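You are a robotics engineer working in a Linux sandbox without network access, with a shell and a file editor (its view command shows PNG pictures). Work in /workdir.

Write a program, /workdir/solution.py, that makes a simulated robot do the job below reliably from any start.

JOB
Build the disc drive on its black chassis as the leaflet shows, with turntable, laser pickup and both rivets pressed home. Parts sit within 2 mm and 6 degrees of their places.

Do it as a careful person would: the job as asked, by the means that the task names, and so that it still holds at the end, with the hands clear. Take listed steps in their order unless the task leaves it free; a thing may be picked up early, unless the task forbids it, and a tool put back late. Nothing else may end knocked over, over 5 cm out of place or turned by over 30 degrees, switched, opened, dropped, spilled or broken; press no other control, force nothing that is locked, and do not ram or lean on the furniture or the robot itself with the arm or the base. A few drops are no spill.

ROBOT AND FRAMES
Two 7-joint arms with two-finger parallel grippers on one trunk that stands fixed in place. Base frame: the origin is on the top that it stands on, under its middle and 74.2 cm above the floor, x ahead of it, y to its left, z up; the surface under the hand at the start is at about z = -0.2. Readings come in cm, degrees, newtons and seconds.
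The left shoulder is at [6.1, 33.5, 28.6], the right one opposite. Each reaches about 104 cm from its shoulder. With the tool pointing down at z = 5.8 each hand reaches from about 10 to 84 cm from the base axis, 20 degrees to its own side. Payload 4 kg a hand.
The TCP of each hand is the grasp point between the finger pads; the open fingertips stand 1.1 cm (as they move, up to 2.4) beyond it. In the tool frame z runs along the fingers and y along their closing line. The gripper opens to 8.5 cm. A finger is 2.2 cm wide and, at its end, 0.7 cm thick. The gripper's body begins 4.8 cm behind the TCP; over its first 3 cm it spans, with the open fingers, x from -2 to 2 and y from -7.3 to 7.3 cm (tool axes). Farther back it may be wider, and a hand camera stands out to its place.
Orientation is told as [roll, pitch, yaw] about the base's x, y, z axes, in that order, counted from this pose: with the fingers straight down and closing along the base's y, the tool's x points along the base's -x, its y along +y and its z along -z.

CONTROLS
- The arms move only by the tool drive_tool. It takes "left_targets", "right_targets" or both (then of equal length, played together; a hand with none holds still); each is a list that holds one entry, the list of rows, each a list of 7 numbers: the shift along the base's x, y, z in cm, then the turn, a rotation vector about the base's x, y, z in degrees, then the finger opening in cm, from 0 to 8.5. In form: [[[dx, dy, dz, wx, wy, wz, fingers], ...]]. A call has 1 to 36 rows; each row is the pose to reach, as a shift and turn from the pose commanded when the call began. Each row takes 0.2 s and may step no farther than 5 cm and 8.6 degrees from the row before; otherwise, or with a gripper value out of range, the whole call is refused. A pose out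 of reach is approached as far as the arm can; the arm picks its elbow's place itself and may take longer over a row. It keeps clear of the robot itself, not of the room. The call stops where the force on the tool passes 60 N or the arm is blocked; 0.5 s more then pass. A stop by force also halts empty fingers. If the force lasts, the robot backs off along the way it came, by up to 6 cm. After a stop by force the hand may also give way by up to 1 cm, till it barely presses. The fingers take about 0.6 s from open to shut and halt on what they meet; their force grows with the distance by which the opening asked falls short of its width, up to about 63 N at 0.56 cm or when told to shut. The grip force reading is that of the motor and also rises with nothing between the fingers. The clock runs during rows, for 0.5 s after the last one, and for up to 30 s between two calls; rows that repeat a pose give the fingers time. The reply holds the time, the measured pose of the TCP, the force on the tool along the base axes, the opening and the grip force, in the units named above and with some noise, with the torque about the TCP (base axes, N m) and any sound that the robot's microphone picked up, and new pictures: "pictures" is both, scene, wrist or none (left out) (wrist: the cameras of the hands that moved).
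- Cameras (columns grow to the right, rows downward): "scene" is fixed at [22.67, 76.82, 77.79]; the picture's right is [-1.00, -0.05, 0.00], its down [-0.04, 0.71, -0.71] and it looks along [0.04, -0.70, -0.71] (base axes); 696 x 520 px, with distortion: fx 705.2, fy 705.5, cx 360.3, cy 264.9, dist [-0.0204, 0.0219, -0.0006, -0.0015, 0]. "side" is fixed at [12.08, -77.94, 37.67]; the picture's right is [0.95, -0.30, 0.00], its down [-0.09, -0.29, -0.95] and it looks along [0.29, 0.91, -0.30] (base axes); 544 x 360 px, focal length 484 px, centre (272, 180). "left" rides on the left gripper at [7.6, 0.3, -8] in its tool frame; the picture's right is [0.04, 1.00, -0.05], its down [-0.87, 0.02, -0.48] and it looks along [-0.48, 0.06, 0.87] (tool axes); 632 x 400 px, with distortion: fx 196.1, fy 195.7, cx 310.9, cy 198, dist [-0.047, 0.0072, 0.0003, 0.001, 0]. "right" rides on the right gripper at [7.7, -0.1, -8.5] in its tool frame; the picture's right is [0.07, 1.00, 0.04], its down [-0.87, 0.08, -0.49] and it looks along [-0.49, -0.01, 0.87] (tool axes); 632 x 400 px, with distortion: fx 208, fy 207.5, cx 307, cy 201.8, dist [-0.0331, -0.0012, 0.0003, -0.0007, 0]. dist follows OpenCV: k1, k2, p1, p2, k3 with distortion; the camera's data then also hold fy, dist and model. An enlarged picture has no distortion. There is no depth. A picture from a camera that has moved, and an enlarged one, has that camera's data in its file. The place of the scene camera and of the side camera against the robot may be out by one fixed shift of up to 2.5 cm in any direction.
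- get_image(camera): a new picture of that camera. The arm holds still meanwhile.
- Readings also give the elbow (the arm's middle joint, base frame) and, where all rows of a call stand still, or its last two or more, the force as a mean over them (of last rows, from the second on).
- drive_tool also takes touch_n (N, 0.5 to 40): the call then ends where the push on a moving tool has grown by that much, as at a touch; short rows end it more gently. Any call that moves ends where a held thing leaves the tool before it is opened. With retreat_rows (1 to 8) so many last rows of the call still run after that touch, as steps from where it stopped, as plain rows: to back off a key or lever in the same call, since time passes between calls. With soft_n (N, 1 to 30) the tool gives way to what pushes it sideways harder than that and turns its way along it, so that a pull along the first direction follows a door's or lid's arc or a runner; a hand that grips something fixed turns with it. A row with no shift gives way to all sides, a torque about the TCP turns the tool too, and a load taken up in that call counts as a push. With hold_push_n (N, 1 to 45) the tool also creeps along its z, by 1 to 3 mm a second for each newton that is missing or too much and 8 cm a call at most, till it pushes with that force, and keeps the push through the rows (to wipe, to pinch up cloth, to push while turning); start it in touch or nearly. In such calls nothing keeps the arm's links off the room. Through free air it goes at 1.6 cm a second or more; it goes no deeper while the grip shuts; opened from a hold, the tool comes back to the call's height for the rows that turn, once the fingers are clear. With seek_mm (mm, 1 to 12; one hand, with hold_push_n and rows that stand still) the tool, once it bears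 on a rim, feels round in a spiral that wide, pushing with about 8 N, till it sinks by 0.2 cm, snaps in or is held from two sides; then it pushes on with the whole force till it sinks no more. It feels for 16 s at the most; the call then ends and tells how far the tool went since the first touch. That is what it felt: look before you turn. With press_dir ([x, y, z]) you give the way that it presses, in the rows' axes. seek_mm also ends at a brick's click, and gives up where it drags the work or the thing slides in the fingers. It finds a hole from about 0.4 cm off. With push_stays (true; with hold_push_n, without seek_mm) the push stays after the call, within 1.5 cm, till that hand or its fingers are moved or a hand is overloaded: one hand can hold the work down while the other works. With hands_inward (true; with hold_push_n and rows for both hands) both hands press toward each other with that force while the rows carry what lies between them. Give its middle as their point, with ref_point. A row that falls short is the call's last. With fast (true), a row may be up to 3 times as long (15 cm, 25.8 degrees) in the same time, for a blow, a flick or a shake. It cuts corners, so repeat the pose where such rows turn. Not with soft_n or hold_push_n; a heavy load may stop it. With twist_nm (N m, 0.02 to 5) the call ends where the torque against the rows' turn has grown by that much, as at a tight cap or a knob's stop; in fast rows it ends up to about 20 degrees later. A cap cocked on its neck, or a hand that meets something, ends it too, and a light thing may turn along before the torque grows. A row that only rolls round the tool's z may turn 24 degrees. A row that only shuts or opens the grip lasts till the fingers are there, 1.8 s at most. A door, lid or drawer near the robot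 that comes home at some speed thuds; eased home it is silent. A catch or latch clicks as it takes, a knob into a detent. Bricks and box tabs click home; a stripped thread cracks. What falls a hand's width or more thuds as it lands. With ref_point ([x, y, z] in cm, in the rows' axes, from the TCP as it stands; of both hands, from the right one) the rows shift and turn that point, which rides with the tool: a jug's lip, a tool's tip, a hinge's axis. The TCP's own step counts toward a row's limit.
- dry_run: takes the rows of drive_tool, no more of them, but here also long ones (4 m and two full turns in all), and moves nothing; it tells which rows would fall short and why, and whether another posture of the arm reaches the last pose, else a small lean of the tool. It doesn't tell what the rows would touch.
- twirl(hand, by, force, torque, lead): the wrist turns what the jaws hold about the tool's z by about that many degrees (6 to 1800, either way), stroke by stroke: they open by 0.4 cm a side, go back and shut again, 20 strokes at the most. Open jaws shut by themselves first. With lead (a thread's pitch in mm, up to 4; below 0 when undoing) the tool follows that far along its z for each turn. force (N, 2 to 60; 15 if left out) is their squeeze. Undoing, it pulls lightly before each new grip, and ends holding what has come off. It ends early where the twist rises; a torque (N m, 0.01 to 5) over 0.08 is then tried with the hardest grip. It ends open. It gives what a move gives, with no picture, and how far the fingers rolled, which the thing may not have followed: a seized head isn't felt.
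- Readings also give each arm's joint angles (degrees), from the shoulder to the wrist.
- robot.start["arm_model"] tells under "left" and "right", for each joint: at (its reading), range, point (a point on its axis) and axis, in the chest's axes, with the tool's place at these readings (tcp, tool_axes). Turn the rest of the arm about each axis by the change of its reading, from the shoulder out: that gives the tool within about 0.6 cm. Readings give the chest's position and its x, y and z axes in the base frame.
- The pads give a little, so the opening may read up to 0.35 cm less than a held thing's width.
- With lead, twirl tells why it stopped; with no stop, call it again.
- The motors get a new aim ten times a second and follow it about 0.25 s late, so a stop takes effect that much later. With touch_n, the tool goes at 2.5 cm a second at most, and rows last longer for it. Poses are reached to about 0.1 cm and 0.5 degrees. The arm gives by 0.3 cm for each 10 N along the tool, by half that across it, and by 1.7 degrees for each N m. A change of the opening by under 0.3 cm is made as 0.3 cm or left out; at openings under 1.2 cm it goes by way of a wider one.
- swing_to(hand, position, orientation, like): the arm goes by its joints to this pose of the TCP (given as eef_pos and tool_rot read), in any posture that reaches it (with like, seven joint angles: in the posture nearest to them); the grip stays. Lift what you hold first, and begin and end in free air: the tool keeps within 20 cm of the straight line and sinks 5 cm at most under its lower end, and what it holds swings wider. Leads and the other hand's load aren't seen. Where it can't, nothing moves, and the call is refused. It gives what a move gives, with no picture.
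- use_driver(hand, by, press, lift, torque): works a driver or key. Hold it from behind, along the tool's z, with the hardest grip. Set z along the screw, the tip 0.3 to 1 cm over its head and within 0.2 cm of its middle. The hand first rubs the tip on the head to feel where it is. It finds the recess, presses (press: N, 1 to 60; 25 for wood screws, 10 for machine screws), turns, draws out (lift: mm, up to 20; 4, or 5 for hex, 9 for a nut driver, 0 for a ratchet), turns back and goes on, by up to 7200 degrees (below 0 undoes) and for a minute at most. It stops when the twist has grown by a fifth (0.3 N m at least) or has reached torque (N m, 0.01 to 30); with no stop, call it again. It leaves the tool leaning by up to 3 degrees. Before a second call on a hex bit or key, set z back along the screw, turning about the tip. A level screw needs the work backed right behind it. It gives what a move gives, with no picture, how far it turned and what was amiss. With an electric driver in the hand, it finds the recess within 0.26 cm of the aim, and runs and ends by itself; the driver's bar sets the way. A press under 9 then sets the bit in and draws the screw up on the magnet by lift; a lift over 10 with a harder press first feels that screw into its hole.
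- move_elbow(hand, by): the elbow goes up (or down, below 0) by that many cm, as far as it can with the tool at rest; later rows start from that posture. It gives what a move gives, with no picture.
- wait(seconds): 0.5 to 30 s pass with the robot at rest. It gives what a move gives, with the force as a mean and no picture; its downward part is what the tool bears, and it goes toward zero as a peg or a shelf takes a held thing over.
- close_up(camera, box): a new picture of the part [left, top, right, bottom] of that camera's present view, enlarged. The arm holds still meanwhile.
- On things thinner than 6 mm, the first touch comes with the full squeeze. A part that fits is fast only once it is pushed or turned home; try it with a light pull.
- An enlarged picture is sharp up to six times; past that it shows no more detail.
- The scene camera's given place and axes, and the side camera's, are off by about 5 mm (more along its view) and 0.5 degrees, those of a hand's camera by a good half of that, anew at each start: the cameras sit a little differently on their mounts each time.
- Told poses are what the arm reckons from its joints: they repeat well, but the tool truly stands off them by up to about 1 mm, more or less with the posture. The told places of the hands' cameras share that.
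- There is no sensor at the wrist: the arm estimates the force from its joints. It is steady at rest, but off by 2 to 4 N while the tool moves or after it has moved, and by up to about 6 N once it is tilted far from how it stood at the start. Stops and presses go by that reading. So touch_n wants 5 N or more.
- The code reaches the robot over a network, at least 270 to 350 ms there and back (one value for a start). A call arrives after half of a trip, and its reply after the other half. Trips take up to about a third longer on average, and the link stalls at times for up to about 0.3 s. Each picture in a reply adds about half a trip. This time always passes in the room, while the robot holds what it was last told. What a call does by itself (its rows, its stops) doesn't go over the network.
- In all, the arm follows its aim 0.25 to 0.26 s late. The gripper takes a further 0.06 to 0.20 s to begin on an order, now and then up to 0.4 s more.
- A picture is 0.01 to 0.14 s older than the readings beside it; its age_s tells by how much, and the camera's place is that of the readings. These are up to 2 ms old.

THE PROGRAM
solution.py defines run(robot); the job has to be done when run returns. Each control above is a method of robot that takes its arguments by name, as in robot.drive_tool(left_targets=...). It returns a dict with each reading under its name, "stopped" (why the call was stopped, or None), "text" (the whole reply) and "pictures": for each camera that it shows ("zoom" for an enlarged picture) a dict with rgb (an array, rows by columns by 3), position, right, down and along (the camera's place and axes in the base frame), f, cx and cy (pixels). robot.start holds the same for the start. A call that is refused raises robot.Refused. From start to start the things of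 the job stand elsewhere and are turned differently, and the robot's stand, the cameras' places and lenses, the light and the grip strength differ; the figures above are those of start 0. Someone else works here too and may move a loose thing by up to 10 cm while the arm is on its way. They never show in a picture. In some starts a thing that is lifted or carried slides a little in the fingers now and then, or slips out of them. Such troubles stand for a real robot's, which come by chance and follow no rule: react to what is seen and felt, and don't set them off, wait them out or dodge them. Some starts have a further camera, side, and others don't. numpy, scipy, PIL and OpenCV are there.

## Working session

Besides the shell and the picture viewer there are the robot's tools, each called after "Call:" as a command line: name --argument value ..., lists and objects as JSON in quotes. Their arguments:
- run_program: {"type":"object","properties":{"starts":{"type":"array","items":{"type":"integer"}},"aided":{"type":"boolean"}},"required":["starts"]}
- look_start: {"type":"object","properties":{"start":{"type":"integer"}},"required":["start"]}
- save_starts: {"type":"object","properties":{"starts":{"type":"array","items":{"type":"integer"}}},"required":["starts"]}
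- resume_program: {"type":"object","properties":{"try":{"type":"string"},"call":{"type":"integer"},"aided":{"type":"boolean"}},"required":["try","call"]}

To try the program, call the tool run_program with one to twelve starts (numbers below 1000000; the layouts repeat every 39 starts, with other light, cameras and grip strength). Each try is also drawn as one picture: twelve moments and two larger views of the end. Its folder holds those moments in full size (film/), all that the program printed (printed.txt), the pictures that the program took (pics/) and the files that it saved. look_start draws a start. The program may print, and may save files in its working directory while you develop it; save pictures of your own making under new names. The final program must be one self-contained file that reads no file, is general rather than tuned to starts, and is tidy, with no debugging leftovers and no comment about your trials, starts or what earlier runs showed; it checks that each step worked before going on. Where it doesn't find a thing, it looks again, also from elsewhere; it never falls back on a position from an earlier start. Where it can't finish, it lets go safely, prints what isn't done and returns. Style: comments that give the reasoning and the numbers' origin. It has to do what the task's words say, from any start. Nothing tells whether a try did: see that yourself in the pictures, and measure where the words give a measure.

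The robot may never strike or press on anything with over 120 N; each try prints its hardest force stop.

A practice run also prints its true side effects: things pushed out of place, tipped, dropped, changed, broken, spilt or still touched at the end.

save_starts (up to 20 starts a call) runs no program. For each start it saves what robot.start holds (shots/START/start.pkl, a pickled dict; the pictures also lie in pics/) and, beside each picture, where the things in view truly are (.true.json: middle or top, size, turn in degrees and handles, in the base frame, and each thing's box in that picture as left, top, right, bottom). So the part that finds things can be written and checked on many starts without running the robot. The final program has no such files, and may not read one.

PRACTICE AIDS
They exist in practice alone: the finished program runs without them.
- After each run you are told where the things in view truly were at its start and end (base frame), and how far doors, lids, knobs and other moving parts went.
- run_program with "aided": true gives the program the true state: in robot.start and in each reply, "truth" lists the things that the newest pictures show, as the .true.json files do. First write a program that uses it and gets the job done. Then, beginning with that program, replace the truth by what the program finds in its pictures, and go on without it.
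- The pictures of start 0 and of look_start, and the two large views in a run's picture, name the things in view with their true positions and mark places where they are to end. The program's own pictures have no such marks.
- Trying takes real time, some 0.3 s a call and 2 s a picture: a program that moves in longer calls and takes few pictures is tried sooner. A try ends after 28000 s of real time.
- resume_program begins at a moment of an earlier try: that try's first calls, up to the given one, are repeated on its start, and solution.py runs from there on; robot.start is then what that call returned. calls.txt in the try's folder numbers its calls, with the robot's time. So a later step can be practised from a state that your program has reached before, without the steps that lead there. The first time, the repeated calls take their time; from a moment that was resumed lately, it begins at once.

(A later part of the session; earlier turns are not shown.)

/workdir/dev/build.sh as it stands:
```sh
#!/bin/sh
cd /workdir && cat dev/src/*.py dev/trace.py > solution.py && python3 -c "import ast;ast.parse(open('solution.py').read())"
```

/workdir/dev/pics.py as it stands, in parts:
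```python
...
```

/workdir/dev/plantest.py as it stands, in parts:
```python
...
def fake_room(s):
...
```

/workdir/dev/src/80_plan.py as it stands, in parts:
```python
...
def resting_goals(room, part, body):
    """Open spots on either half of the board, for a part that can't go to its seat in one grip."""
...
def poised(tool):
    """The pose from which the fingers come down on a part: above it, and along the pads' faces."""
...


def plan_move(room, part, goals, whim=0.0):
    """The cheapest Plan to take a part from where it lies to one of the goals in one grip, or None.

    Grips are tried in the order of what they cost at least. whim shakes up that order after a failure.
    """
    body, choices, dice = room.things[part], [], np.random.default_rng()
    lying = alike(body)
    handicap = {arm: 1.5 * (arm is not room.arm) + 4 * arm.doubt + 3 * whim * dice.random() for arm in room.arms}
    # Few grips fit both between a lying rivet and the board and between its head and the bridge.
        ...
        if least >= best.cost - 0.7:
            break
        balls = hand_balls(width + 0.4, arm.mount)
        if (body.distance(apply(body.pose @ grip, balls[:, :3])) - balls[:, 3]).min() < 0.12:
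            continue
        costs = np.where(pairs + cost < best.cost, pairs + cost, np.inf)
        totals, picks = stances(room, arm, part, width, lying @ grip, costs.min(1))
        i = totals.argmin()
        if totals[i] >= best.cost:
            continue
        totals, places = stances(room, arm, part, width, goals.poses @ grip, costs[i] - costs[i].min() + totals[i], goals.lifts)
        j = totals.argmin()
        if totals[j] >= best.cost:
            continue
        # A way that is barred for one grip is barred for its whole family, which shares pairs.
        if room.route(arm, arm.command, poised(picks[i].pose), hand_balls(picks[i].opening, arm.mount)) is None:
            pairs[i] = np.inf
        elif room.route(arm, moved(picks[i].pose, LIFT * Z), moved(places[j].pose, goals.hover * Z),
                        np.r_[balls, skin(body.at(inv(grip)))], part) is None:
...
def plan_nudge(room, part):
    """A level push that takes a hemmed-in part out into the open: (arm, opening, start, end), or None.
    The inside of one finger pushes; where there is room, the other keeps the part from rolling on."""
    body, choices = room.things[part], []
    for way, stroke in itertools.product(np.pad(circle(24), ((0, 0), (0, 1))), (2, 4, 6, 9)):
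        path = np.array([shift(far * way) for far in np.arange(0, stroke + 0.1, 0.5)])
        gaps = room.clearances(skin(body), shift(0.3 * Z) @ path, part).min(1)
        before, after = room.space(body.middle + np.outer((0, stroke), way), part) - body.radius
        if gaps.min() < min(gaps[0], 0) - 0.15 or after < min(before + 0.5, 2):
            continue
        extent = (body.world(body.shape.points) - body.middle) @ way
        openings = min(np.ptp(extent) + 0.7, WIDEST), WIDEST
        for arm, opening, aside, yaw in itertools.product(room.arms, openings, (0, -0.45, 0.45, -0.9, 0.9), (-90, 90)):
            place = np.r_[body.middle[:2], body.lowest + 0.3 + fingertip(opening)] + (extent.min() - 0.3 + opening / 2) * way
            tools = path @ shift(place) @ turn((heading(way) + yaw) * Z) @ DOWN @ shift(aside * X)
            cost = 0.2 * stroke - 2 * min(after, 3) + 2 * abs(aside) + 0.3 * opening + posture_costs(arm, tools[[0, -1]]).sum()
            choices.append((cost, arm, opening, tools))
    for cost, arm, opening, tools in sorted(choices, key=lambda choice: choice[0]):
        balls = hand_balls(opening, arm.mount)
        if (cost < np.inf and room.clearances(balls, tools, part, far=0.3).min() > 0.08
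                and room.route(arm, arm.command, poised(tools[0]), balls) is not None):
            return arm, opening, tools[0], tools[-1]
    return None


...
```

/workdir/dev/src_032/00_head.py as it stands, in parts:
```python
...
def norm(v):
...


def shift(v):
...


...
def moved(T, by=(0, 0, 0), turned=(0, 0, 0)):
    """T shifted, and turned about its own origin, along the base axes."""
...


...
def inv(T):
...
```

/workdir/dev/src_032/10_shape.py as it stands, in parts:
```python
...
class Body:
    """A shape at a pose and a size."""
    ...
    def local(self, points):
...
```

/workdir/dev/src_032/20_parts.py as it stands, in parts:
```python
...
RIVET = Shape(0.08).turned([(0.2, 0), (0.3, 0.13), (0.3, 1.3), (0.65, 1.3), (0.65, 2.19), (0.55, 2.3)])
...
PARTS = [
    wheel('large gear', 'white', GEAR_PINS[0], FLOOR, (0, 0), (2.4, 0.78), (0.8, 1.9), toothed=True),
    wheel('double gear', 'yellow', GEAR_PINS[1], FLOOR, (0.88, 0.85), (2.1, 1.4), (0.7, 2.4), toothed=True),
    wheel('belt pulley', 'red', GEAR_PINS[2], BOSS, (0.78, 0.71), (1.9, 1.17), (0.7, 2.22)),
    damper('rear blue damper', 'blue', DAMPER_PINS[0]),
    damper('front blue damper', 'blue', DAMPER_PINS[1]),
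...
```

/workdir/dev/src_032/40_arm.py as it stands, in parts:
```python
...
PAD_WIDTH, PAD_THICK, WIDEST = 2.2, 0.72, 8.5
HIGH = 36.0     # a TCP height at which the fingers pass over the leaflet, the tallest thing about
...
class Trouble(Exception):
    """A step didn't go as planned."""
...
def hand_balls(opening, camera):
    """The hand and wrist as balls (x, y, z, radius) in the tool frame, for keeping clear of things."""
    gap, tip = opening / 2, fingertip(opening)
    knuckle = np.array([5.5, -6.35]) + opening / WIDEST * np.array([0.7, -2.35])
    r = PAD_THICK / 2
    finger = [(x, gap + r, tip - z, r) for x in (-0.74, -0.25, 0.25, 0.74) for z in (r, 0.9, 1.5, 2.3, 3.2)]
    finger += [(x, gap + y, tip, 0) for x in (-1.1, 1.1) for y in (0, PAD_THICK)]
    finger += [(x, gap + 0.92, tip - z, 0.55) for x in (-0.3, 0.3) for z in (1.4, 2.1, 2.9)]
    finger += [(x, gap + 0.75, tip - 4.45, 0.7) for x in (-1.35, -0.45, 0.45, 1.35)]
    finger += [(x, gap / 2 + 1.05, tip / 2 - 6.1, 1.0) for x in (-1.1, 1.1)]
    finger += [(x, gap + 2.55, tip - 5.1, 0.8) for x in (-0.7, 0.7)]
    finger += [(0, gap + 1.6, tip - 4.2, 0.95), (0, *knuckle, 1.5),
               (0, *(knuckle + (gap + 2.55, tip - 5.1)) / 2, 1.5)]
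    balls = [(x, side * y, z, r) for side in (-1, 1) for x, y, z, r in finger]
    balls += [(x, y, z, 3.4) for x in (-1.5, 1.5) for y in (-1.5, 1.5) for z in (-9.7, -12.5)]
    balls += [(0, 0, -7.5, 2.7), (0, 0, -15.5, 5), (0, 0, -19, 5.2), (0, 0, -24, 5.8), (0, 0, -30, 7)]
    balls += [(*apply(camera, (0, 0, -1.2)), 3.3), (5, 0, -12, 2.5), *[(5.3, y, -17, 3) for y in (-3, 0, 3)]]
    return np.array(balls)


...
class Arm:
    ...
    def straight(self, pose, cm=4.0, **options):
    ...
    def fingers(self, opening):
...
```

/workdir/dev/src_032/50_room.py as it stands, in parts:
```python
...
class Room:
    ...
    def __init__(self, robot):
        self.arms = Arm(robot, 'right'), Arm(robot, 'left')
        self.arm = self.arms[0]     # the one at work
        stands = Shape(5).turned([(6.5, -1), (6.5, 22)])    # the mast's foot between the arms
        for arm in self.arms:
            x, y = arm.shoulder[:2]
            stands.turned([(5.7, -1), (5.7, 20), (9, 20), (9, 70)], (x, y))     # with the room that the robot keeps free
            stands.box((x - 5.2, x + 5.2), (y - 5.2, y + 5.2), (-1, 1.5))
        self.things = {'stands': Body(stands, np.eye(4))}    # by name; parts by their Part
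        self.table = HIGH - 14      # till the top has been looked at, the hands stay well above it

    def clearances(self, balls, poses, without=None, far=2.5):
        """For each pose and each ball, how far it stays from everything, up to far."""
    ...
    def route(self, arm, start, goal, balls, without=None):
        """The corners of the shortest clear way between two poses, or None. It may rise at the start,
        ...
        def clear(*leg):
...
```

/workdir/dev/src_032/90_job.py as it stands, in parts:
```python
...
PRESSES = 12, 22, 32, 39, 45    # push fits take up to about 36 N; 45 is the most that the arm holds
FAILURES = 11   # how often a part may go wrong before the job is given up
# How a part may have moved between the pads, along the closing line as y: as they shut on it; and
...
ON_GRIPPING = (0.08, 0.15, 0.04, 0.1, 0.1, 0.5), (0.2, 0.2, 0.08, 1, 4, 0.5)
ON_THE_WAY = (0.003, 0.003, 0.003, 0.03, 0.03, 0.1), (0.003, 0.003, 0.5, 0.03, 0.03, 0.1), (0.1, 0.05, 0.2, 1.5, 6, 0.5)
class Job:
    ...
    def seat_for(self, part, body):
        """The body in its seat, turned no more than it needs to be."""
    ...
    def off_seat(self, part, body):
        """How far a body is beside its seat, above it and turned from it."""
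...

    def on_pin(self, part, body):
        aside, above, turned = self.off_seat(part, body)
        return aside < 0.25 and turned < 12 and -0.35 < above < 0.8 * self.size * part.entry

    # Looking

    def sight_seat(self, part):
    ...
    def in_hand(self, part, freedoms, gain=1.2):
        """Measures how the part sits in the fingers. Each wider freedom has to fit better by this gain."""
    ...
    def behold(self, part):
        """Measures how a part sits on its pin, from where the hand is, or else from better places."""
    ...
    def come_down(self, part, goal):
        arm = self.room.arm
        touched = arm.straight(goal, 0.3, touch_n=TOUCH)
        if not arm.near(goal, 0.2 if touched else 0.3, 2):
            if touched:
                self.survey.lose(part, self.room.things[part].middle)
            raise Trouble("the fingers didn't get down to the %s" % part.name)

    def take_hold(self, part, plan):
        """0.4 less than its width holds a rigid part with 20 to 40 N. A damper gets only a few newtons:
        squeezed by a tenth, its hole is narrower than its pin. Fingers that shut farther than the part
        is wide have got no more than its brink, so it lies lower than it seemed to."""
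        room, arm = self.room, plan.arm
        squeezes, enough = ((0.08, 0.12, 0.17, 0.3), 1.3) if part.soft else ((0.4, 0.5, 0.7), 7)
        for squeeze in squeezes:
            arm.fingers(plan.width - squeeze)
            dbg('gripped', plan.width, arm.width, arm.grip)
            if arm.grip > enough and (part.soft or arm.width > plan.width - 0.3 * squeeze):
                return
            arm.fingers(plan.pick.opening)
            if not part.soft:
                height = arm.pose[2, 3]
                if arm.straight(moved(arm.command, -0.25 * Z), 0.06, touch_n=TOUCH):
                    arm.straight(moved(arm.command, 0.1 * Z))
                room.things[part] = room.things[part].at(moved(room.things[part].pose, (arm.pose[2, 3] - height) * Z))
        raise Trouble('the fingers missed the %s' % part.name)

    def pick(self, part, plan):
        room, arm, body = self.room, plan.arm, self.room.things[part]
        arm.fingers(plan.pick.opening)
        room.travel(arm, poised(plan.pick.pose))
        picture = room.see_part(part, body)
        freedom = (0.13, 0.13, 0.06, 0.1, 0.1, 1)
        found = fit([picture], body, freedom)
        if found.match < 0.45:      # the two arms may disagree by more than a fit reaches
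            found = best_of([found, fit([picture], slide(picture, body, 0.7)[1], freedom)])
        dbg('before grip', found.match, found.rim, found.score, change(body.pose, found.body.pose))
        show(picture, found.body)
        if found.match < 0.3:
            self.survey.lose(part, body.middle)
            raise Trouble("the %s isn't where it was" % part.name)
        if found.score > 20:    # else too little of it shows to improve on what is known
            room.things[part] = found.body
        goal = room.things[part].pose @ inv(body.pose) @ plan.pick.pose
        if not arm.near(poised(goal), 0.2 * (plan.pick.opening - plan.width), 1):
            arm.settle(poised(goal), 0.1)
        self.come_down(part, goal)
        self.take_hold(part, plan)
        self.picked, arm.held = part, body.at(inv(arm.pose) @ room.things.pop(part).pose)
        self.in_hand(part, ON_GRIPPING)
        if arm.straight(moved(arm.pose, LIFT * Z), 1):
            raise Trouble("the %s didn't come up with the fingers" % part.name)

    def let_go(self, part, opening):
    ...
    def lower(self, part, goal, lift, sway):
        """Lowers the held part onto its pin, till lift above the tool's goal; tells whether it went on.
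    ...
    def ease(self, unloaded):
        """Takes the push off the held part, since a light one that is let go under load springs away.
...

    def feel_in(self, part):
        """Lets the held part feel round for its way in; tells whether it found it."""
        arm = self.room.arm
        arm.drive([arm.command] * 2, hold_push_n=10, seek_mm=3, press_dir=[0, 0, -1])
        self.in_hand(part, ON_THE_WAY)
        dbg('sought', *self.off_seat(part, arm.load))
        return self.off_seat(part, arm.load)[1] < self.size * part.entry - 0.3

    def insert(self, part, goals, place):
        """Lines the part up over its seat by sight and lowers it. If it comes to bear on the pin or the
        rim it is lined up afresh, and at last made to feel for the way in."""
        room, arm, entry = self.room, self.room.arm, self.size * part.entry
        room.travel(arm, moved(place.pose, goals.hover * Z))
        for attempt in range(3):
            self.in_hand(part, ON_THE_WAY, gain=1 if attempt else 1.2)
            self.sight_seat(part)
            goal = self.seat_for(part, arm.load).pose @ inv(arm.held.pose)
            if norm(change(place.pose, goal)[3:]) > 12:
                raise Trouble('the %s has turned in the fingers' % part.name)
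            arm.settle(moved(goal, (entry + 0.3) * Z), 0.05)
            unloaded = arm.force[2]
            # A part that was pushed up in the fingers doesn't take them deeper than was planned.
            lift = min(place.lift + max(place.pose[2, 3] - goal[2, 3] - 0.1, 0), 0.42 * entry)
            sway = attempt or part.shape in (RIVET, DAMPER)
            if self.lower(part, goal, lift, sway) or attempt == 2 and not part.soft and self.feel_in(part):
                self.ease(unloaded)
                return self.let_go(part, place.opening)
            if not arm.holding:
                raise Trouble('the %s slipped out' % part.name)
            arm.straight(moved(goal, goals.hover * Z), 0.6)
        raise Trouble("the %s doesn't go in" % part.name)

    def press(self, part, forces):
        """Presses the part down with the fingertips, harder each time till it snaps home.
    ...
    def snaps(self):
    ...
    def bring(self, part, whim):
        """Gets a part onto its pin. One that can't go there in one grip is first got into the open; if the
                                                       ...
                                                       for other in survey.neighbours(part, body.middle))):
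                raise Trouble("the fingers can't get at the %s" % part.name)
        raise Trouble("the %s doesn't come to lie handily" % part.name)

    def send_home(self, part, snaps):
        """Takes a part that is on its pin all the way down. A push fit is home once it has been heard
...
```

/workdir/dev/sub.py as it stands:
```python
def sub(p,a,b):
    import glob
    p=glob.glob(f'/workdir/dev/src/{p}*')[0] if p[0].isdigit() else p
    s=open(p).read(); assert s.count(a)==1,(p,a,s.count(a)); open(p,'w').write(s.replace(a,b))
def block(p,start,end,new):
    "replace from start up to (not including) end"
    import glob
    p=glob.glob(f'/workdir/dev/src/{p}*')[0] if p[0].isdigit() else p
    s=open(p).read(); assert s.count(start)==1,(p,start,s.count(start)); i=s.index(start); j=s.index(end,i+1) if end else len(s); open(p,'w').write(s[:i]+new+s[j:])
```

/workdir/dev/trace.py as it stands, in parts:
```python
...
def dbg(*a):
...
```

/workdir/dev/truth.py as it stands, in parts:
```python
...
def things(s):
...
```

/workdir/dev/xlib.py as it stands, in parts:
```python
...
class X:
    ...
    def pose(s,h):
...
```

```bash
cd /workdir && dev/lg 035_start229 | sed "s/ q \[[^]]*\]//" | cut -c1-170;  OMP_NUM_THREADS=1 python dev/pics.py 035_start229 6 0.8 '0-30'
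```

```text
lay_out [36.22 -25.07 -0.22] -84.29 0.99 [-0.16 -0.02 0.24 -0.1 0.13 -0.07] [1.06 1.01 1]
in hand 0.63 0.71 30.16 [0 0 -0.01 0 0 0]
OFF start 0.07 0.89 1.2
  #4 820/14s l drive 1  [31.87 -23.58 7.83] [0.4 72.3 69.2] F [-1.7 2.1 5.8] w 1.23 20.8  
in hand 0.65 0.73 32.11 [0 0 0 0 0 0]
OFF up 0.08 0.89 1.21
  #6 822/19s l drive 1  [31.87 -23.58 7.84] [0.5 72.2 69.3] F [-1.6 1.5 4.5] w 1.23 20.4  
in hand 0.64 0.72 31.48 [0 0 0 0 0 0]
OFF up 0.08 0.9 1.3
  #8 824/25s l drive 2  [31.88 -23.54 7.88] [0.6 72.1 69.4] F [-2.1 1.8 3.6] w 1.23 20.8  
in hand 0.65 0.72 31.83 [0 0 0 0 0 0]
OFF up 0.01 0.94 1.37
  #10 825/33s l drive 2  [31.91 -23.53 7.89] [0.5 72 69.3] F [-1.7 2.2 2.9] w 1.23 20.5  
in hand 0.64 0.71 30.73 [0 0 0 0 0 0]
OFF up 0.02 0.95 1.46
  #12 827/39s l drive 1  [31.93 -23.52 8.01] [0.5 71.9 69.3] F [-1.1 2.5 0.9] w 1.23 21  
in hand 0.64 0.7 30.6 [0 0 0 0 0 0]
OFF up 0.01 1.05 1.53
  #14 829/45s l drive 1  [31.93 -23.5 8.12] [0.4 71.9 69.3] F [-1 2.3 0.6] w 1.23 20.9  
in hand 0.63 0.71 30.73 [0 0 0 0 0 0]
OFF up 0.01 1.15 1.54
  #16 830/51s l drive 1  [31.93 -23.52 8.23] [0.4 71.9 69.3] F [-1.1 2.3 0.2] w 1.23 20.7  
in hand 0.62 0.66 27.31 [0 0 0.01 0 0 0]
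OFF up 0.04 1.25 1.54
  #18 832/56s l drive 1  [31.91 -23.51 8.29] [0.4 71.9 69.3] F [-0.9 2.4 -0.3] w 2.16 0.1  
  #19 834/57s r wait 1 {'seconds': 1} [38.5 -65.58 35.93] [-0.2 0 134.9] F [-1.5 0 -1.4] w 8.51 0  
in hand 0.71 0.81 47.35 [0 0 -0.3 0 0.01 0]
OFF open 0.01 1.04 1.55
  #21 840/76s l drive 1  [31.91 -23.51 8.28] [0.5 72 69.3] F [-0.8 2.4 -0.1] w 1.23 4.6  
in hand 0.66 0.8 30.64 [0 0 0 0 0 0]
OFF shut 0.01 1.04 1.55
  #23 842/82s l drive 1  [31.91 -23.52 8.25] [0.4 72 69.2] F [-1.1 2.4 1.4] w 1.23 5  
in hand 0.67 0.81 30.76 [0 0 0 0 0 0]
OFF down 0 1 1.46
  #25 844/87s l drive 1  [31.93 -23.53 8.12] [0.5 72 69.3] F [-1.2 2 0.5] w 2.21 0  
  #26 846/88s r wait 1 {'seconds': 1} [38.5 -65.58 35.93] [-0.2 0 134.9] F [-1.5 0 -1.2] w 8.51 0  
in hand 0.68 0.81 47.3 [0 0 0.16 0 0.01 0]
OFF open 0.01 1.05 1.45
  #28 852/105s l drive 1  [31.94 -23.54 8.14] [0.4 72.1 69.3] F [-1.2 1.9 0.6] w 1.23 7.3  
in hand 0.62 0.72 29.63 [0 0 0.01 0 0 0]
OFF shut 0.02 1.06 1.45
  #30 854/112s l drive 2  [31.94 -23.55 8.11] [0.3 72.1 69.2] F [-1.4 2.2 2.2] w 1.23 7.5  
in hand 0.61 0.72 28.48 [0 0 0 0 0 0]
OFF down 0.01 1.01 1.37
  #32 856/117s l drive 1  [31.94 -23.52 7.96] [0.4 72.1 69.3] F [-1.5 2.6 1.4] w 2.21 0.1  
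  #33 858/119s r wait 1 {'seconds': 1} [38.5 -65.58 35.93] [-0.2 0 134.9] F [-1.5 0 -1.3] w 8.51 0.1  
in hand 0.65 0.76 42.88 [0 0 0.16 0 0 0]
OFF open 0.01 1.07 1.36
  #35 864/137s l drive 1  [31.94 -23.53 7.98] [0.4 72.1 69.2] F [-1.4 2.6 1.5] w 1.23 7.7  
in hand 0.65 0.76 30.76 [0 0 0 0 0 0]
OFF shut 0.01 1.07 1.35
  #37 866/144s l drive 3  [31.94 -23.57 7.88] [0.2 72.3 69] F [-1.5 3.2 3.8] w 1.23 8.2  
in hand 0.63 0.71 27.38 [0 0 0 0 0 0]
OFF down 0.03 0.98 1.17
  #39 868/150s l drive 1  [31.93 -23.56 7.79] [-0.5 71.9 68.4] F [-1.1 2.1 1.4] w 2.21 0.1  
  #40 870/151s r wait 1 {'seconds': 1} [38.5 -65.58 35.93] [-0.2 0 134.9] F [-1.5 0 -1.3] w 8.51 0.2  
in hand 0.67 0.78 48.14 [0 0 0.25 0.01 0.01 0]
OFF open 0.04 1.08 1.64
  #42 876/169s l drive 1  [31.93 -23.56 7.78] [-0.6 71.9 68.3] F [-1.1 2.2 1.4] w 1.23 8  
in hand 0.7 0.76 37.11 [0 0 0 0 0 0]
OFF shut 0.04 1.08 1.64
  #44 878/177s l drive 4  [31.94 -23.6 7.69] [0.2 72.1 69] F [-1.4 3.4 4.8] w 1.23 7.3  
in hand 0.66 0.73 31.36 [0 0 0 0 0 0]
OFF down 0.09 1.01 1.45
  #46 880/183s l drive 1  [31.87 -23.54 7.47] [0.4 72.1 69.2] F [-1.5 2.1 1.5] w 2.21 0  
  #47 882/185s r wait 1 {'seconds': 1} [38.5 -65.58 35.93] [-0.2 0 134.9] F [-1.7 0 -1.3] w 8.51 0  
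in hand 0.46 0.47 -0.29 [0.01 0 0.38 0.01 0.02 0.01]
OFF open 0.04 1.18 1.42
  #49 884/190s l drive 1  [31.88 -23.55 7.51] [0.4 72.1 69.1] F [-1.4 2.1 1.8] w 1.29 20.8  
in hand 0.61 0.69 29.23 [0 0 -0.02 0 -0.01 0]
OFF shut 0.03 1.17 1.4
  #51 887/200s l drive 5  [31.9 -23.56 7.39] [0.1 72.4 68.9] F [-1.8 4 7] w 1.23 20.4  
in hand 0.6 0.69 24.57 [0 0 0 0 0 0]
OFF down 0.06 1.06 1.07
```

```bash
cd /workdir; cp -r dev/src dev/src_033; cat > /tmp/e.py <<'E'
exec(open('dev/sub.py').read())
sub('40',"""    finger += [(x, gap + y, tip, 0) for x in (-1.1, 1.1) for y in (0, PAD_THICK)]
""","""    finger += [(x, gap, tip, 0) for x in (-1.1, 1.1)]
    finger += [(x, gap + PAD_THICK, tip - z, 0) for x in (-1.1, 1.1) for z in (0, 0.4, 0.8, 1.3)]
""")
sub('50',"""        self.table = HIGH - 14 ""","""        self.snags = []             # tool poses that the fingers have failed to get down to
        self.table = HIGH - 14 """)
sub('80','''def plan_move(room''','''def reachable(room, part, tool, balls):
    """Whether the fingers have a clear way down to a pose, and haven't been stopped on one much like it."""
    way_down = np.linspace(poised(tool), tool, 12)
    return room.clearances(balls, way_down, part, far=0.3).min() > 0.04 and not any(
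        norm(snag[:3, 3] - tool[:3, 3]) < 2 and (abs(np.diag(snag.T @ tool)[:3]) > np.cos(np.radians(14))).all()
        for snag in room.snags)


def plan_move(room''')
sub('80',"""        if totals[i] >= best.cost:
            continue
""","""        if totals[i] >= best.cost or not reachable(room, part, picks[i].pose, hand_balls(picks[i].opening, arm.mount)):
            continue
""")
sub('80',"""                and room.route(arm, arm.command, poised(tools[0]), balls) is not None):""",
"""                and reachable(room, part, tools[0], balls)
                and room.route(arm, arm.command, poised(tools[0]), balls) is not None):""")
sub('90',"FAILURES = 11 ","FAILURES = 14 ")
sub('90',"""    def on_pin(self, part, body):
        aside, above, turned = self.off_seat(part, body)
        return aside < 0.25 and turned < 12 and -0.35 < above < 0.8 * self.size * part.entry
""",'''    def on_pin(self, part, body):
        """Whether a part needs no more than a press. For a rivet it will do to stand in its hole's mouth."""
        aside, above, turned = self.off_seat(part, body)
        highest = (1.05 if part.shape is RIVET else 0.8) * self.size * part.entry
        return aside < 0.25 and turned < 12 and -0.35 < above < highest
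''')
sub('90',"""            if touched:
                self.survey.lose""","""            self.room.snags.append(goal)
            if touched:
                self.survey.lose""")
sub('90',"""        squeezes, enough = ((0.08, 0.12, 0.17, 0.3), 1.3) if part.soft else ((0.4, 0.5, 0.7), 7)
        for squeeze in squeezes:
            arm.fingers(plan.width - squeeze)
            dbg('gripped', plan.width, arm.width, arm.grip)
            if arm.grip > enough and (part.soft or arm.width > plan.width - 0.3 * squeeze):
                return
""","""        for squeeze in (0.08, 0.12, 0.17, 0.3) if part.soft else (0.4, 0.5, 0.7):
            arm.fingers(plan.width - squeeze)
            dbg('gripped', plan.width, arm.width, arm.grip)
            if arm.grip > 1.3 and (part.soft or arm.width > plan.width - 0.3 * squeeze):
                if arm.grip < 12 and not part.soft:     # the jaws' play has used up the squeeze
                    arm.fingers(arm.opening - 0.35)
                return
""")
sub('90',"holds a rigid part with 20 to 40 N","holds a rigid part with 15 to 40 N")
sub('90',"""        self.in_hand(part, ON_GRIPPING)
""","""        room.snags.clear()
        self.in_hand(part, ON_GRIPPING)
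""")
sub('90',"""                self.ease(unloaded)
                return""","""                self.ease(unloaded)
                if part.shape is RIVET:
                    self.clear_catch(part)
                return""")
sub('90','''    def feel_in(self''','''    def clear_catch(self, part):
        """A weak grip may slide on a rivet before that passes its first catch, which would then throw it out.
        It stands safely, ready to be pressed, if it is let go just above the catch, 0.15 deep in the hole."""
        arm, entry = self.room.arm, self.size * part.entry
        self.in_hand(part, ON_THE_WAY[:2])
        dbg('catch', *self.off_seat(part, arm.load))
        for _ in range(4):
            depth = entry - self.off_seat(part, arm.load)[1]
            if not 0.2 < depth < 0.47:
                return
            arm.straight(moved(arm.command, (depth - 0.12) * Z), 0.1)
            dbg('raised', *self.off_seat(part, arm.load))

    def feel_in(self''')
sub('90',"""                raise Trouble("the fingers can't get at the %s" % part.name)""","""                room.snags.clear()
                raise Trouble("the fingers can't get at the %s" % part.name)""")
E
python /tmp/e.py; cat > dev/x_grip.py <<'E'
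def experiment(job, part):
    room=job.room; arm=room.arm
    job.chassis=room.things['chassis']
    job.in_hand(part, ON_THE_WAY)
    goal = job.seat_for(part, arm.load).pose @ inv(arm.held.pose)
    arm.command=moved(arm.pose,-0.3*Z); arm.force[2]=0.7
    dbg(job.lower(part, goal, 0.54, False))
    job.ease(0.7); job.clear_catch(part); job.let_go(part,2.28); job.behold(part); job.send_home(part, job.snaps())
E
OMP_NUM_THREADS=1 python dev/resume.py dev/x_grip.py 033_start229:456; cat dev/plantest.py | tail -32; (OMP_NUM_THREADS=1 python dev/plantest.py . $(seq 0 38) > /tmp/plan_new.txt 2>&1 &)
```

```text
    T=things(s)
    for part in PARTS:
        c=[t for t in T if t['name']==kind(part)]
        if not c: continue
        t=c[0]; T.remove(t); b=Body(part.shape,turn(t['yaw']*Z)@turn(t['tilt']*Y),ch.size); b=b.at(moved(b.pose,t['centre']-b.middle))
        lv=min((room.table,ch.pose[2,3]),key=lambda l:abs(l-b.lowest)); room.things[part]=b.at(moved(b.pose,(lv-b.lowest)*Z))
    return room,ch
if __name__=='__main__':
  import re
  for s in map(int,sys.argv[2:]):
    try: room,ch=fake_room(s)
    except IndexError: continue
    o=[]; t0=time.time()
    for part in PARTS:
        seat=Body(part.shape,ch.pose@shift(np.multiply(part.seat,ch.size)),ch.size)
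        if part in room.things and re.search(sys.argv[1],part.name):
            st=part.name.split()[-1][:4]+' '
            for k in range(4):
                b=room.things[part]; p=plan_move(room,part,seat_goals(part,seat))
                if p: room.arm=p.arm; st+='%s c%.0f l%.0f/%.0f s%.0f'%(p.arm.side[0],p.cost,*[angle(q.pose[:3,2],-Z) for q in(p.pick,p.place)],p.arm.slack(p.place.pose)); break
                p=plan_move(room,part,resting_goals(room,part,b))
                if p:
                    b=b.at(p.place.pose@inv(p.pick.pose)@b.pose); st+='S%s '%p.arm.side[0]; room.arm=p.arm
                    if part.shape is not RIVET and min(angle(b.axis,Z),angle(b.axis,-Z))<40: b=b.at(moved(b.pose,turned=swing(b.axis,np.sign(b.axis[2])*Z))); b=b.at(moved(b.pose,(ch.pose[2,3]-b.lowest)*Z))
                    room.things[part]=b; continue
                n=plan_nudge(room,part)
                if not n: st+='NONE at %s'%ch.local(b.middle); break
                st+='N '; room.things[part]=b.at(moved(b.pose,change(*n[2:])[:3]))
            else: st+='FAILED'
            o.append(st)
        room.things[part]=seat
    print(s,ch.pose[:2,3],' | '.join(o),'%.0fs'%(time.time()-t0),flush=True)
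```

Call:
resume_program --try "033_start229" --call 456

```text
start 229: the program ran to its end; ended at 852 s after 27 calls; force stops 0; side effects: none; picture: runs/036_start229/film.png
truly, at the start (base frame, cm): rubber damper middle [25.0, 5.1, -0.2], turned 82.0 degrees; rubber damper middle [17.1, -1.1, -0.2], turned -101.0 degrees; rubber damper middle [16.1, 4.0, -0.2], turned 130.0 degrees; rubber damper middle [38.0, 5.6, -0.2], turned -172.0 degrees; motor frame middle [45.0, -42.6, 0.8], turned -24.0 degrees; large gear middle [46.2, 3.7, 0.9], turned -74.0 degrees; double gear middle [47.6, -9.4, 1.1], turned -115.0 degrees; belt pulley middle [23.4, -12.7, 1.0], turned 97.0 degrees; clamp bridge middle [27.2, -46.6, 0.5], turned 166.0 degrees; disc clamper middle [35.8, -0.2, 0.9], turned -91.0 degrees; laser pickup middle [24.2, -34.8, 0.6], turned 175.0 degrees; disc turntable middle [35.5, -52.5, 0.6], turned -110.0 degrees; push rivet middle [31.4, -10.7, 0.6], turned 77.0 degrees; push rivet middle [29.5, -7.1, 0.6], turned 64.0 degrees; disc drive leaflet middle [62.0, -22.3, 12.0], turned -84.0 degrees; drive chassis middle [36.2, -24.9, 2.9], turned -84.0 degrees
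truly, at the end (base frame, cm): rubber damper middle [34.0, -23.3, 1.8], turned 64.0 degrees; rubber damper middle [34.9, -32.3, 1.8], turned -161.0 degrees; rubber damper middle [38.9, -32.0, 1.8], turned -39.0 degrees; motor frame middle [36.5, -27.6, 3.4], turned -84.0 degrees; large gear middle [32.3, -19.2, 2.1], turned -74.0 degrees; belt pulley middle [37.9, -18.6, 3.0], turned 107.0 degrees; clamp bridge middle [36.2, -24.9, 5.8], turned -84.0 degrees; disc clamper middle [36.2, -24.9, 5.9], turned -157.0 degrees; laser pickup middle [36.6, -29.2, 4.1], turned -84.0 degrees; disc turntable middle [36.2, -24.9, 4.1], turned -89.0 degrees; push rivet middle [41.3, -24.4, 5.5], turned 91.0 degrees; push rivet middle [31.1, -25.4, 5.5], turned 78.0 degrees; drive chassis middle [36.2, -24.9, 2.9], turned -84.0 degrees; teal job board middle [35.2, -25.0, 0.3], turned -84.0 degrees; disc drive leaflet middle [62.0, -22.3, 12.0], turned -84.0 degrees; green signal lead middle [34.3, -71.1, -0.7]
```

```bash
cd /workdir && dev/lg 036_start229 | sed "s/ q \[[^]]*\]//" | cut -c1-190; cat runs/036*/printed.txt; sh dev/build.sh
```

```text
lay_out [36.22 -25.07 -0.22] -84.29 0.99 [-0.16 -0.02 0.24 -0.1 0.13 -0.07] [1.06 1.01 1]
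in hand 0.63 0.71 29.78 [0 0 0 0 0 0]
in hand 0.63 0.71 30.16 [0 0 -0.01 0 0 0]
in hand 0.63 0.7 29.85 [0 0.01 0.01 -0.05 0.13 0]
  #4 820/12s l drive 1 {'touch_n': 14} [31.92 -23.52 7.77] [1.1 73.5 69.7] F [-2.1 2 8.2] w 1.23 20.4  
asked 0.88 7.5
  #5 822/16s l drive 3 {'touch_n': 14} [31.92 -23.56 7.68] [0.8 73.7 69.4] F [-2.4 3.4 12] w 1.23 20.9  
asked 0.79 11.3
  #6 823/21s l drive 2 {'touch_n': 14} [31.92 -23.61 7.5] [0.7 73.7 69.3] F [-2.3 3 12] w 1.23 20.7  
asked 0.61 11.3
down [-0.02 -0.11 0.61 -0.22 0.03 -0.18] entry 1.28 lift 0.54
True
load 11.3
  #7 825/26s l drive 4  [31.91 -23.59 7.5] [1.1 73.3 69.8] F [-1.8 1.2 6.5] w 1.23 20.9  
load 5.8
  #8 826/30s l drive 2  [31.94 -23.56 7.6] [1.3 73.2 70] F [-1.9 1.5 4.1] w 1.23 20.9  
load 3.4
in hand 0.15 0.04 -33.14 [0 0 0 0.01 0 0]
in hand 0.62 0.69 26.21 [0 0 0.23 0.01 0 0]
catch 0.02 0.9 0.36
  #10 828/38s l drive 3  [31.95 -23.47 7.75] [1.1 72.9 69.8] F [-2 1.9 1.2] w 1.23 21  
raised 0.05 1.07 0.59
  #11 829/43s l drive 1  [32 -23.46 7.91] [0.9 72.9 69.6] F [-1.2 2.6 0.8] w 1.23 20.9  
raised 0.09 1.23 0.59
  #12 830/47s l drive 1  [32 -23.46 7.92] [0.9 72.9 69.6] F [-1.5 2.6 0.7] w 2.27 0.1  
  #13 832/48s l drive 3  [32.04 -23.37 11.32] [1 72.9 69.7] F [-2.4 1.8 -1] w 2.27 0.1  
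behold 0.51 0.69 11.14 [-0.01 0 0.85 0.66 2 0]
  #15 834/50s l drive 1  [32.03 -23.37 11.33] [1 72.9 69.7] F [-2.3 1.7 -0.8] w 0 16.6  
  #16 837/52s l drive 9  [31.3 -25.33 10.74] [-0.5 7.5 65.9] F [-1.5 1.3 0.6] w 0 17.5  
  #17 838/53s l move_ 1 {'by': 2.9976923790135572} [31.28 -25.37 10.65] [-0.5 7.5 65.9] F [-0.3 1.6 0] w 0 17.2  
  #18 840/54s l drive 2  [31.19 -25.51 10.63] [0.1 0.1 65.7] F [0.5 1.2 0.5] w 0 16.9  
chassis 0.6 448.18 [0.06 0.23 0.02 -0.03 -0.03 0.14]
  #20 841/56s l drive 1  [31.16 -25.33 10.63] [-0.1 0 65.7] F [-0.5 1.5 -0.3] w 0 17.5  
  #21 843/64s l drive 14 {'touch_n': 7} [31.2 -25.44 10.15] [0 0 65.7] F [-0.1 2.5 2.2] w 0 16.9 TOUCH 
touched [0.02 -0.09 1.29 0 0 -0.01]
  #22 845/74s l drive 4 {'hold_push_n': 12 'press_dir': [-0.11385900688238816 0.26382746993292 -0.9578262852211513]} [31.09 -25.33 9.93] [-0.3 0.4 65.6] F [-0.7 2.2 10.6] w 0 11.4  
  #23 847/82s l drive 4 {'hold_push_n': 22 'press_dir': [-0.11385900688238816 0.26382746993292 -0.9578262852211513]} [31 -25.28 9.53] [-0.7 0.8 65.6] F [-1.5 1.4 21.1] w 0 11.4  
  #24 848/89s l drive 4 {'hold_push_n': 32 'press_dir': [-0.11385900688238816 0.26382746993292 -0.9578262852211513]} [30.97 -25.24 9.03] [-1.1 1.2 65.6] F [-1.2 -1 27.2] w 0 10.6  {'heard': 
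pressed [-0.21 0.11 0.17 -1.55 -0.51 -0.1] 32
  #25 850/95s l drive 3  [31.02 -25.08 9.1] [0 0 65.7] F [-0.5 0.5 1.8] w 0 16.7  
  #26 851/99s l drive 3  [31.04 -25.09 12.13] [-0.1 0 65.7] F [0.4 0.6 -0.1] w 0 16.7  
behold 0.63 0.92 44.16 [0 0 -0.09 -1.49 -0.09 0]
```

```bash
cd /workdir && dev/seg 033_start195 'rear rivet 0' 'front rivet 0' 200 | grep -v '^scan.*\[\]$\|^hint' | head -16; dev/seg 033_start218 'turntable 0' 'laser' 200 | grep -v '^scan.*\[\]$\|^hint' | head -14; sleep 420; wc -l /tmp/plan_new.txt; grep -n "NONE\|FAILED\|Error" /tmp/plan_new.txt
```

```text
== rear rivet 0
i(0.63 0.8 43.15) i(0.54 0.62 30.58) lies [16.23 5.05 1.17] 96.24 0.69
plan False 7.71 right 0.24 6 0 #345
before grip 0.52 0.58 14.05 [-0.09 -0.02 0.07 0.01 -0.04 -0.36]
  #350 r [16.88 5.21 3.25] [-0.1 -0.2 -167.6] F [-0.3 -1 -0.5] w 2.39 0  
gripped 1.4 1.37 17.4
h(0.17 [-0.06 0.12 0.01 00) h(0.24 [-0.17 -0.12 0.01 -0.733.56) TROUBLE the rear rivet doesn't show between the fingers #351
  #355 r [31.98 24.39 3.52] [-0.1 6.1 149.8] F [-0.8 0.4 -1.1] w 1.37 17.8  
== rear rivet 1
i(0.76 0.89 74.81) i(0.69 0.81 113.95) lies [31.74 24.57 1.29] 92.81 0.87
plan True 25.66 left 20.81 71.91 0.78 #361
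before grip 0.73 0.83 64.9 [-0.07 0.08 0 -0.03 -0.06 0.53]
  #369 l [32.93 23.9 3.41] [0 -20.7 149.9] F [-0.4 -1.7 -1.2] w 2.39 0.1  
gripped 1.4 1.37 15.9
h(0.46 [-0.09 0.02 0.01 -0.03-0.05) h(0.53 [-0.11 0.04 -0.09 -1.31-2.25) h(0.58 [0 0 0 0.010) h(0.58 [0 0 0 0.010) h(0.72 [0.03 0.05 0.04 2.25-0.93) hole 0.98 47.13 [0.03 -0.02 -0.01] 27.21
  #382 l [38.52 2.9 9.11] [1.9 72.1 -110.5] F [-1.8 -2.9 -0.4] w 1.37 15.4  
== turntable 0
i(0.78 0.77 133.85) i(0.62 0.49 117.67) lies [23.48 -45.01 0.93] 23.08 0.43
plan True 7.84 right 16.19 15 0.0 #268
before grip 0.71 0.59 97.29 [-0.06 0.02 -0.31 -0.01 0.01 0.31]
  #274 r [23.44 -45.67 2.61] [16 -1.6 41.6] F [0.1 0.8 1.1] w 3.72 0 TOUCH 
TROUBLE the fingers didn't get down to the turntable #274
== turntable 1
scan [23.42 -44.99 0.25] (7 True) 4s [('turntable' [23.5 -45.1 1.4])]
i(0.85 0.84 166.58) i(0.72 0.62 203.09) lies [23.26 -45.08 0.51] 22.36 0.02
plan True 13.08 right 11.88 15 0.0 #282
before grip 0.75 0.71 118.84 [0.17 0.19 0.01 -0.02 0 -0.12]
  #288 r [23.47 -45.56 2.49] [10.7 -4.2 55.9] F [0.6 -0.7 1.6] w 3.69 0.9  
gripped 2.69 2.64 24.4
h(0.71 [-0.07 0.05 0.05 -0.010.01) h(0.71 [-0.09 0.02 0.08 -0.330.41) h(0.61 [0 0 0 00) h(0.63 [0 0 0.03 00) h(0.64 [0.02 -0.02 0.08 -0.1-0.09)   #299 r [29.92 -16.8 6.61] [0.4 15.2 126.9] F [-0.7 -1.
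13 /tmp/plan_new.txt
11:10 [ 37.2 -14.7] gear r c5 l12/0 s11 | gear r c4 l0/0 s16 | pull r c4 l0/0 s18 | damp r c5 l0/0 s12 | damp l c6 l0/0 s25 | damp l c4 l0/0 s16 | damp l c6 l15/15 s17 | fram r c9 l0/0 s9 | turn l c14 l30/30 s18 | pick l c8 l15/15 s16 | brid l c8 l15/15 s18 | clam l c4 l0/0 s17 | rive r c22 l12/78 s5 | rive N NONE at [-14.29 -16.23   0.09] 70s
```

```bash
cd /workdir && cat > /tmp/b.py <<'E'
__name__='x'
exec(open('dev/plantest.py').read())
room,ch=fake_room(10)
for part in PARTS[:13]: room.things[part]=Body(part.shape,ch.pose@shift(np.multiply(part.seat,ch.size)),ch.size)
part=PARTS[13]; b=room.things[part]; print(b.middle,ch.local(b.middle),b.axis,b.lowest-room.table)
seat=Body(part.shape,ch.pose@shift(np.multiply(part.seat,ch.size)),ch.size)
print([ (t['centre'],t['yaw'],t['tilt']) for t in things(10) if 'rivet' in t['name']])
_r=reachable
def reachable(*a):
    r=_r(*a); print('reach',r,room.clearances(a[3],np.linspace(poised(a[2]),a[2],12),part,far=.3).min(1)); return r
p=plan_move(room,part,resting_goals(room,part,b)); print(p and p.cost)
E
OMP_NUM_THREADS=1 python /tmp/b.py | tail -30
```

```text
[20.4  -3.4   0.79] [-12.27 -16.33   0.09] [-0.54  0.75 -0.37] 0.0
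[([20.8, 7.1, 1.4], -28.0, 90), ([20.4, -3.4, 0.8], 126.0, 112)]
None
```

```bash
cd /workdir && sh dev/build.sh && python -c "import ast;ast.parse(open('solution.py').read())" && tail -5 solution.py
```

```text
Arm.look=_look2
_run=run
def run(robot):
    try: _run(_Tr(robot))
    finally: _pickle.dump(_LOG,open('log.pkl','wb'))
```

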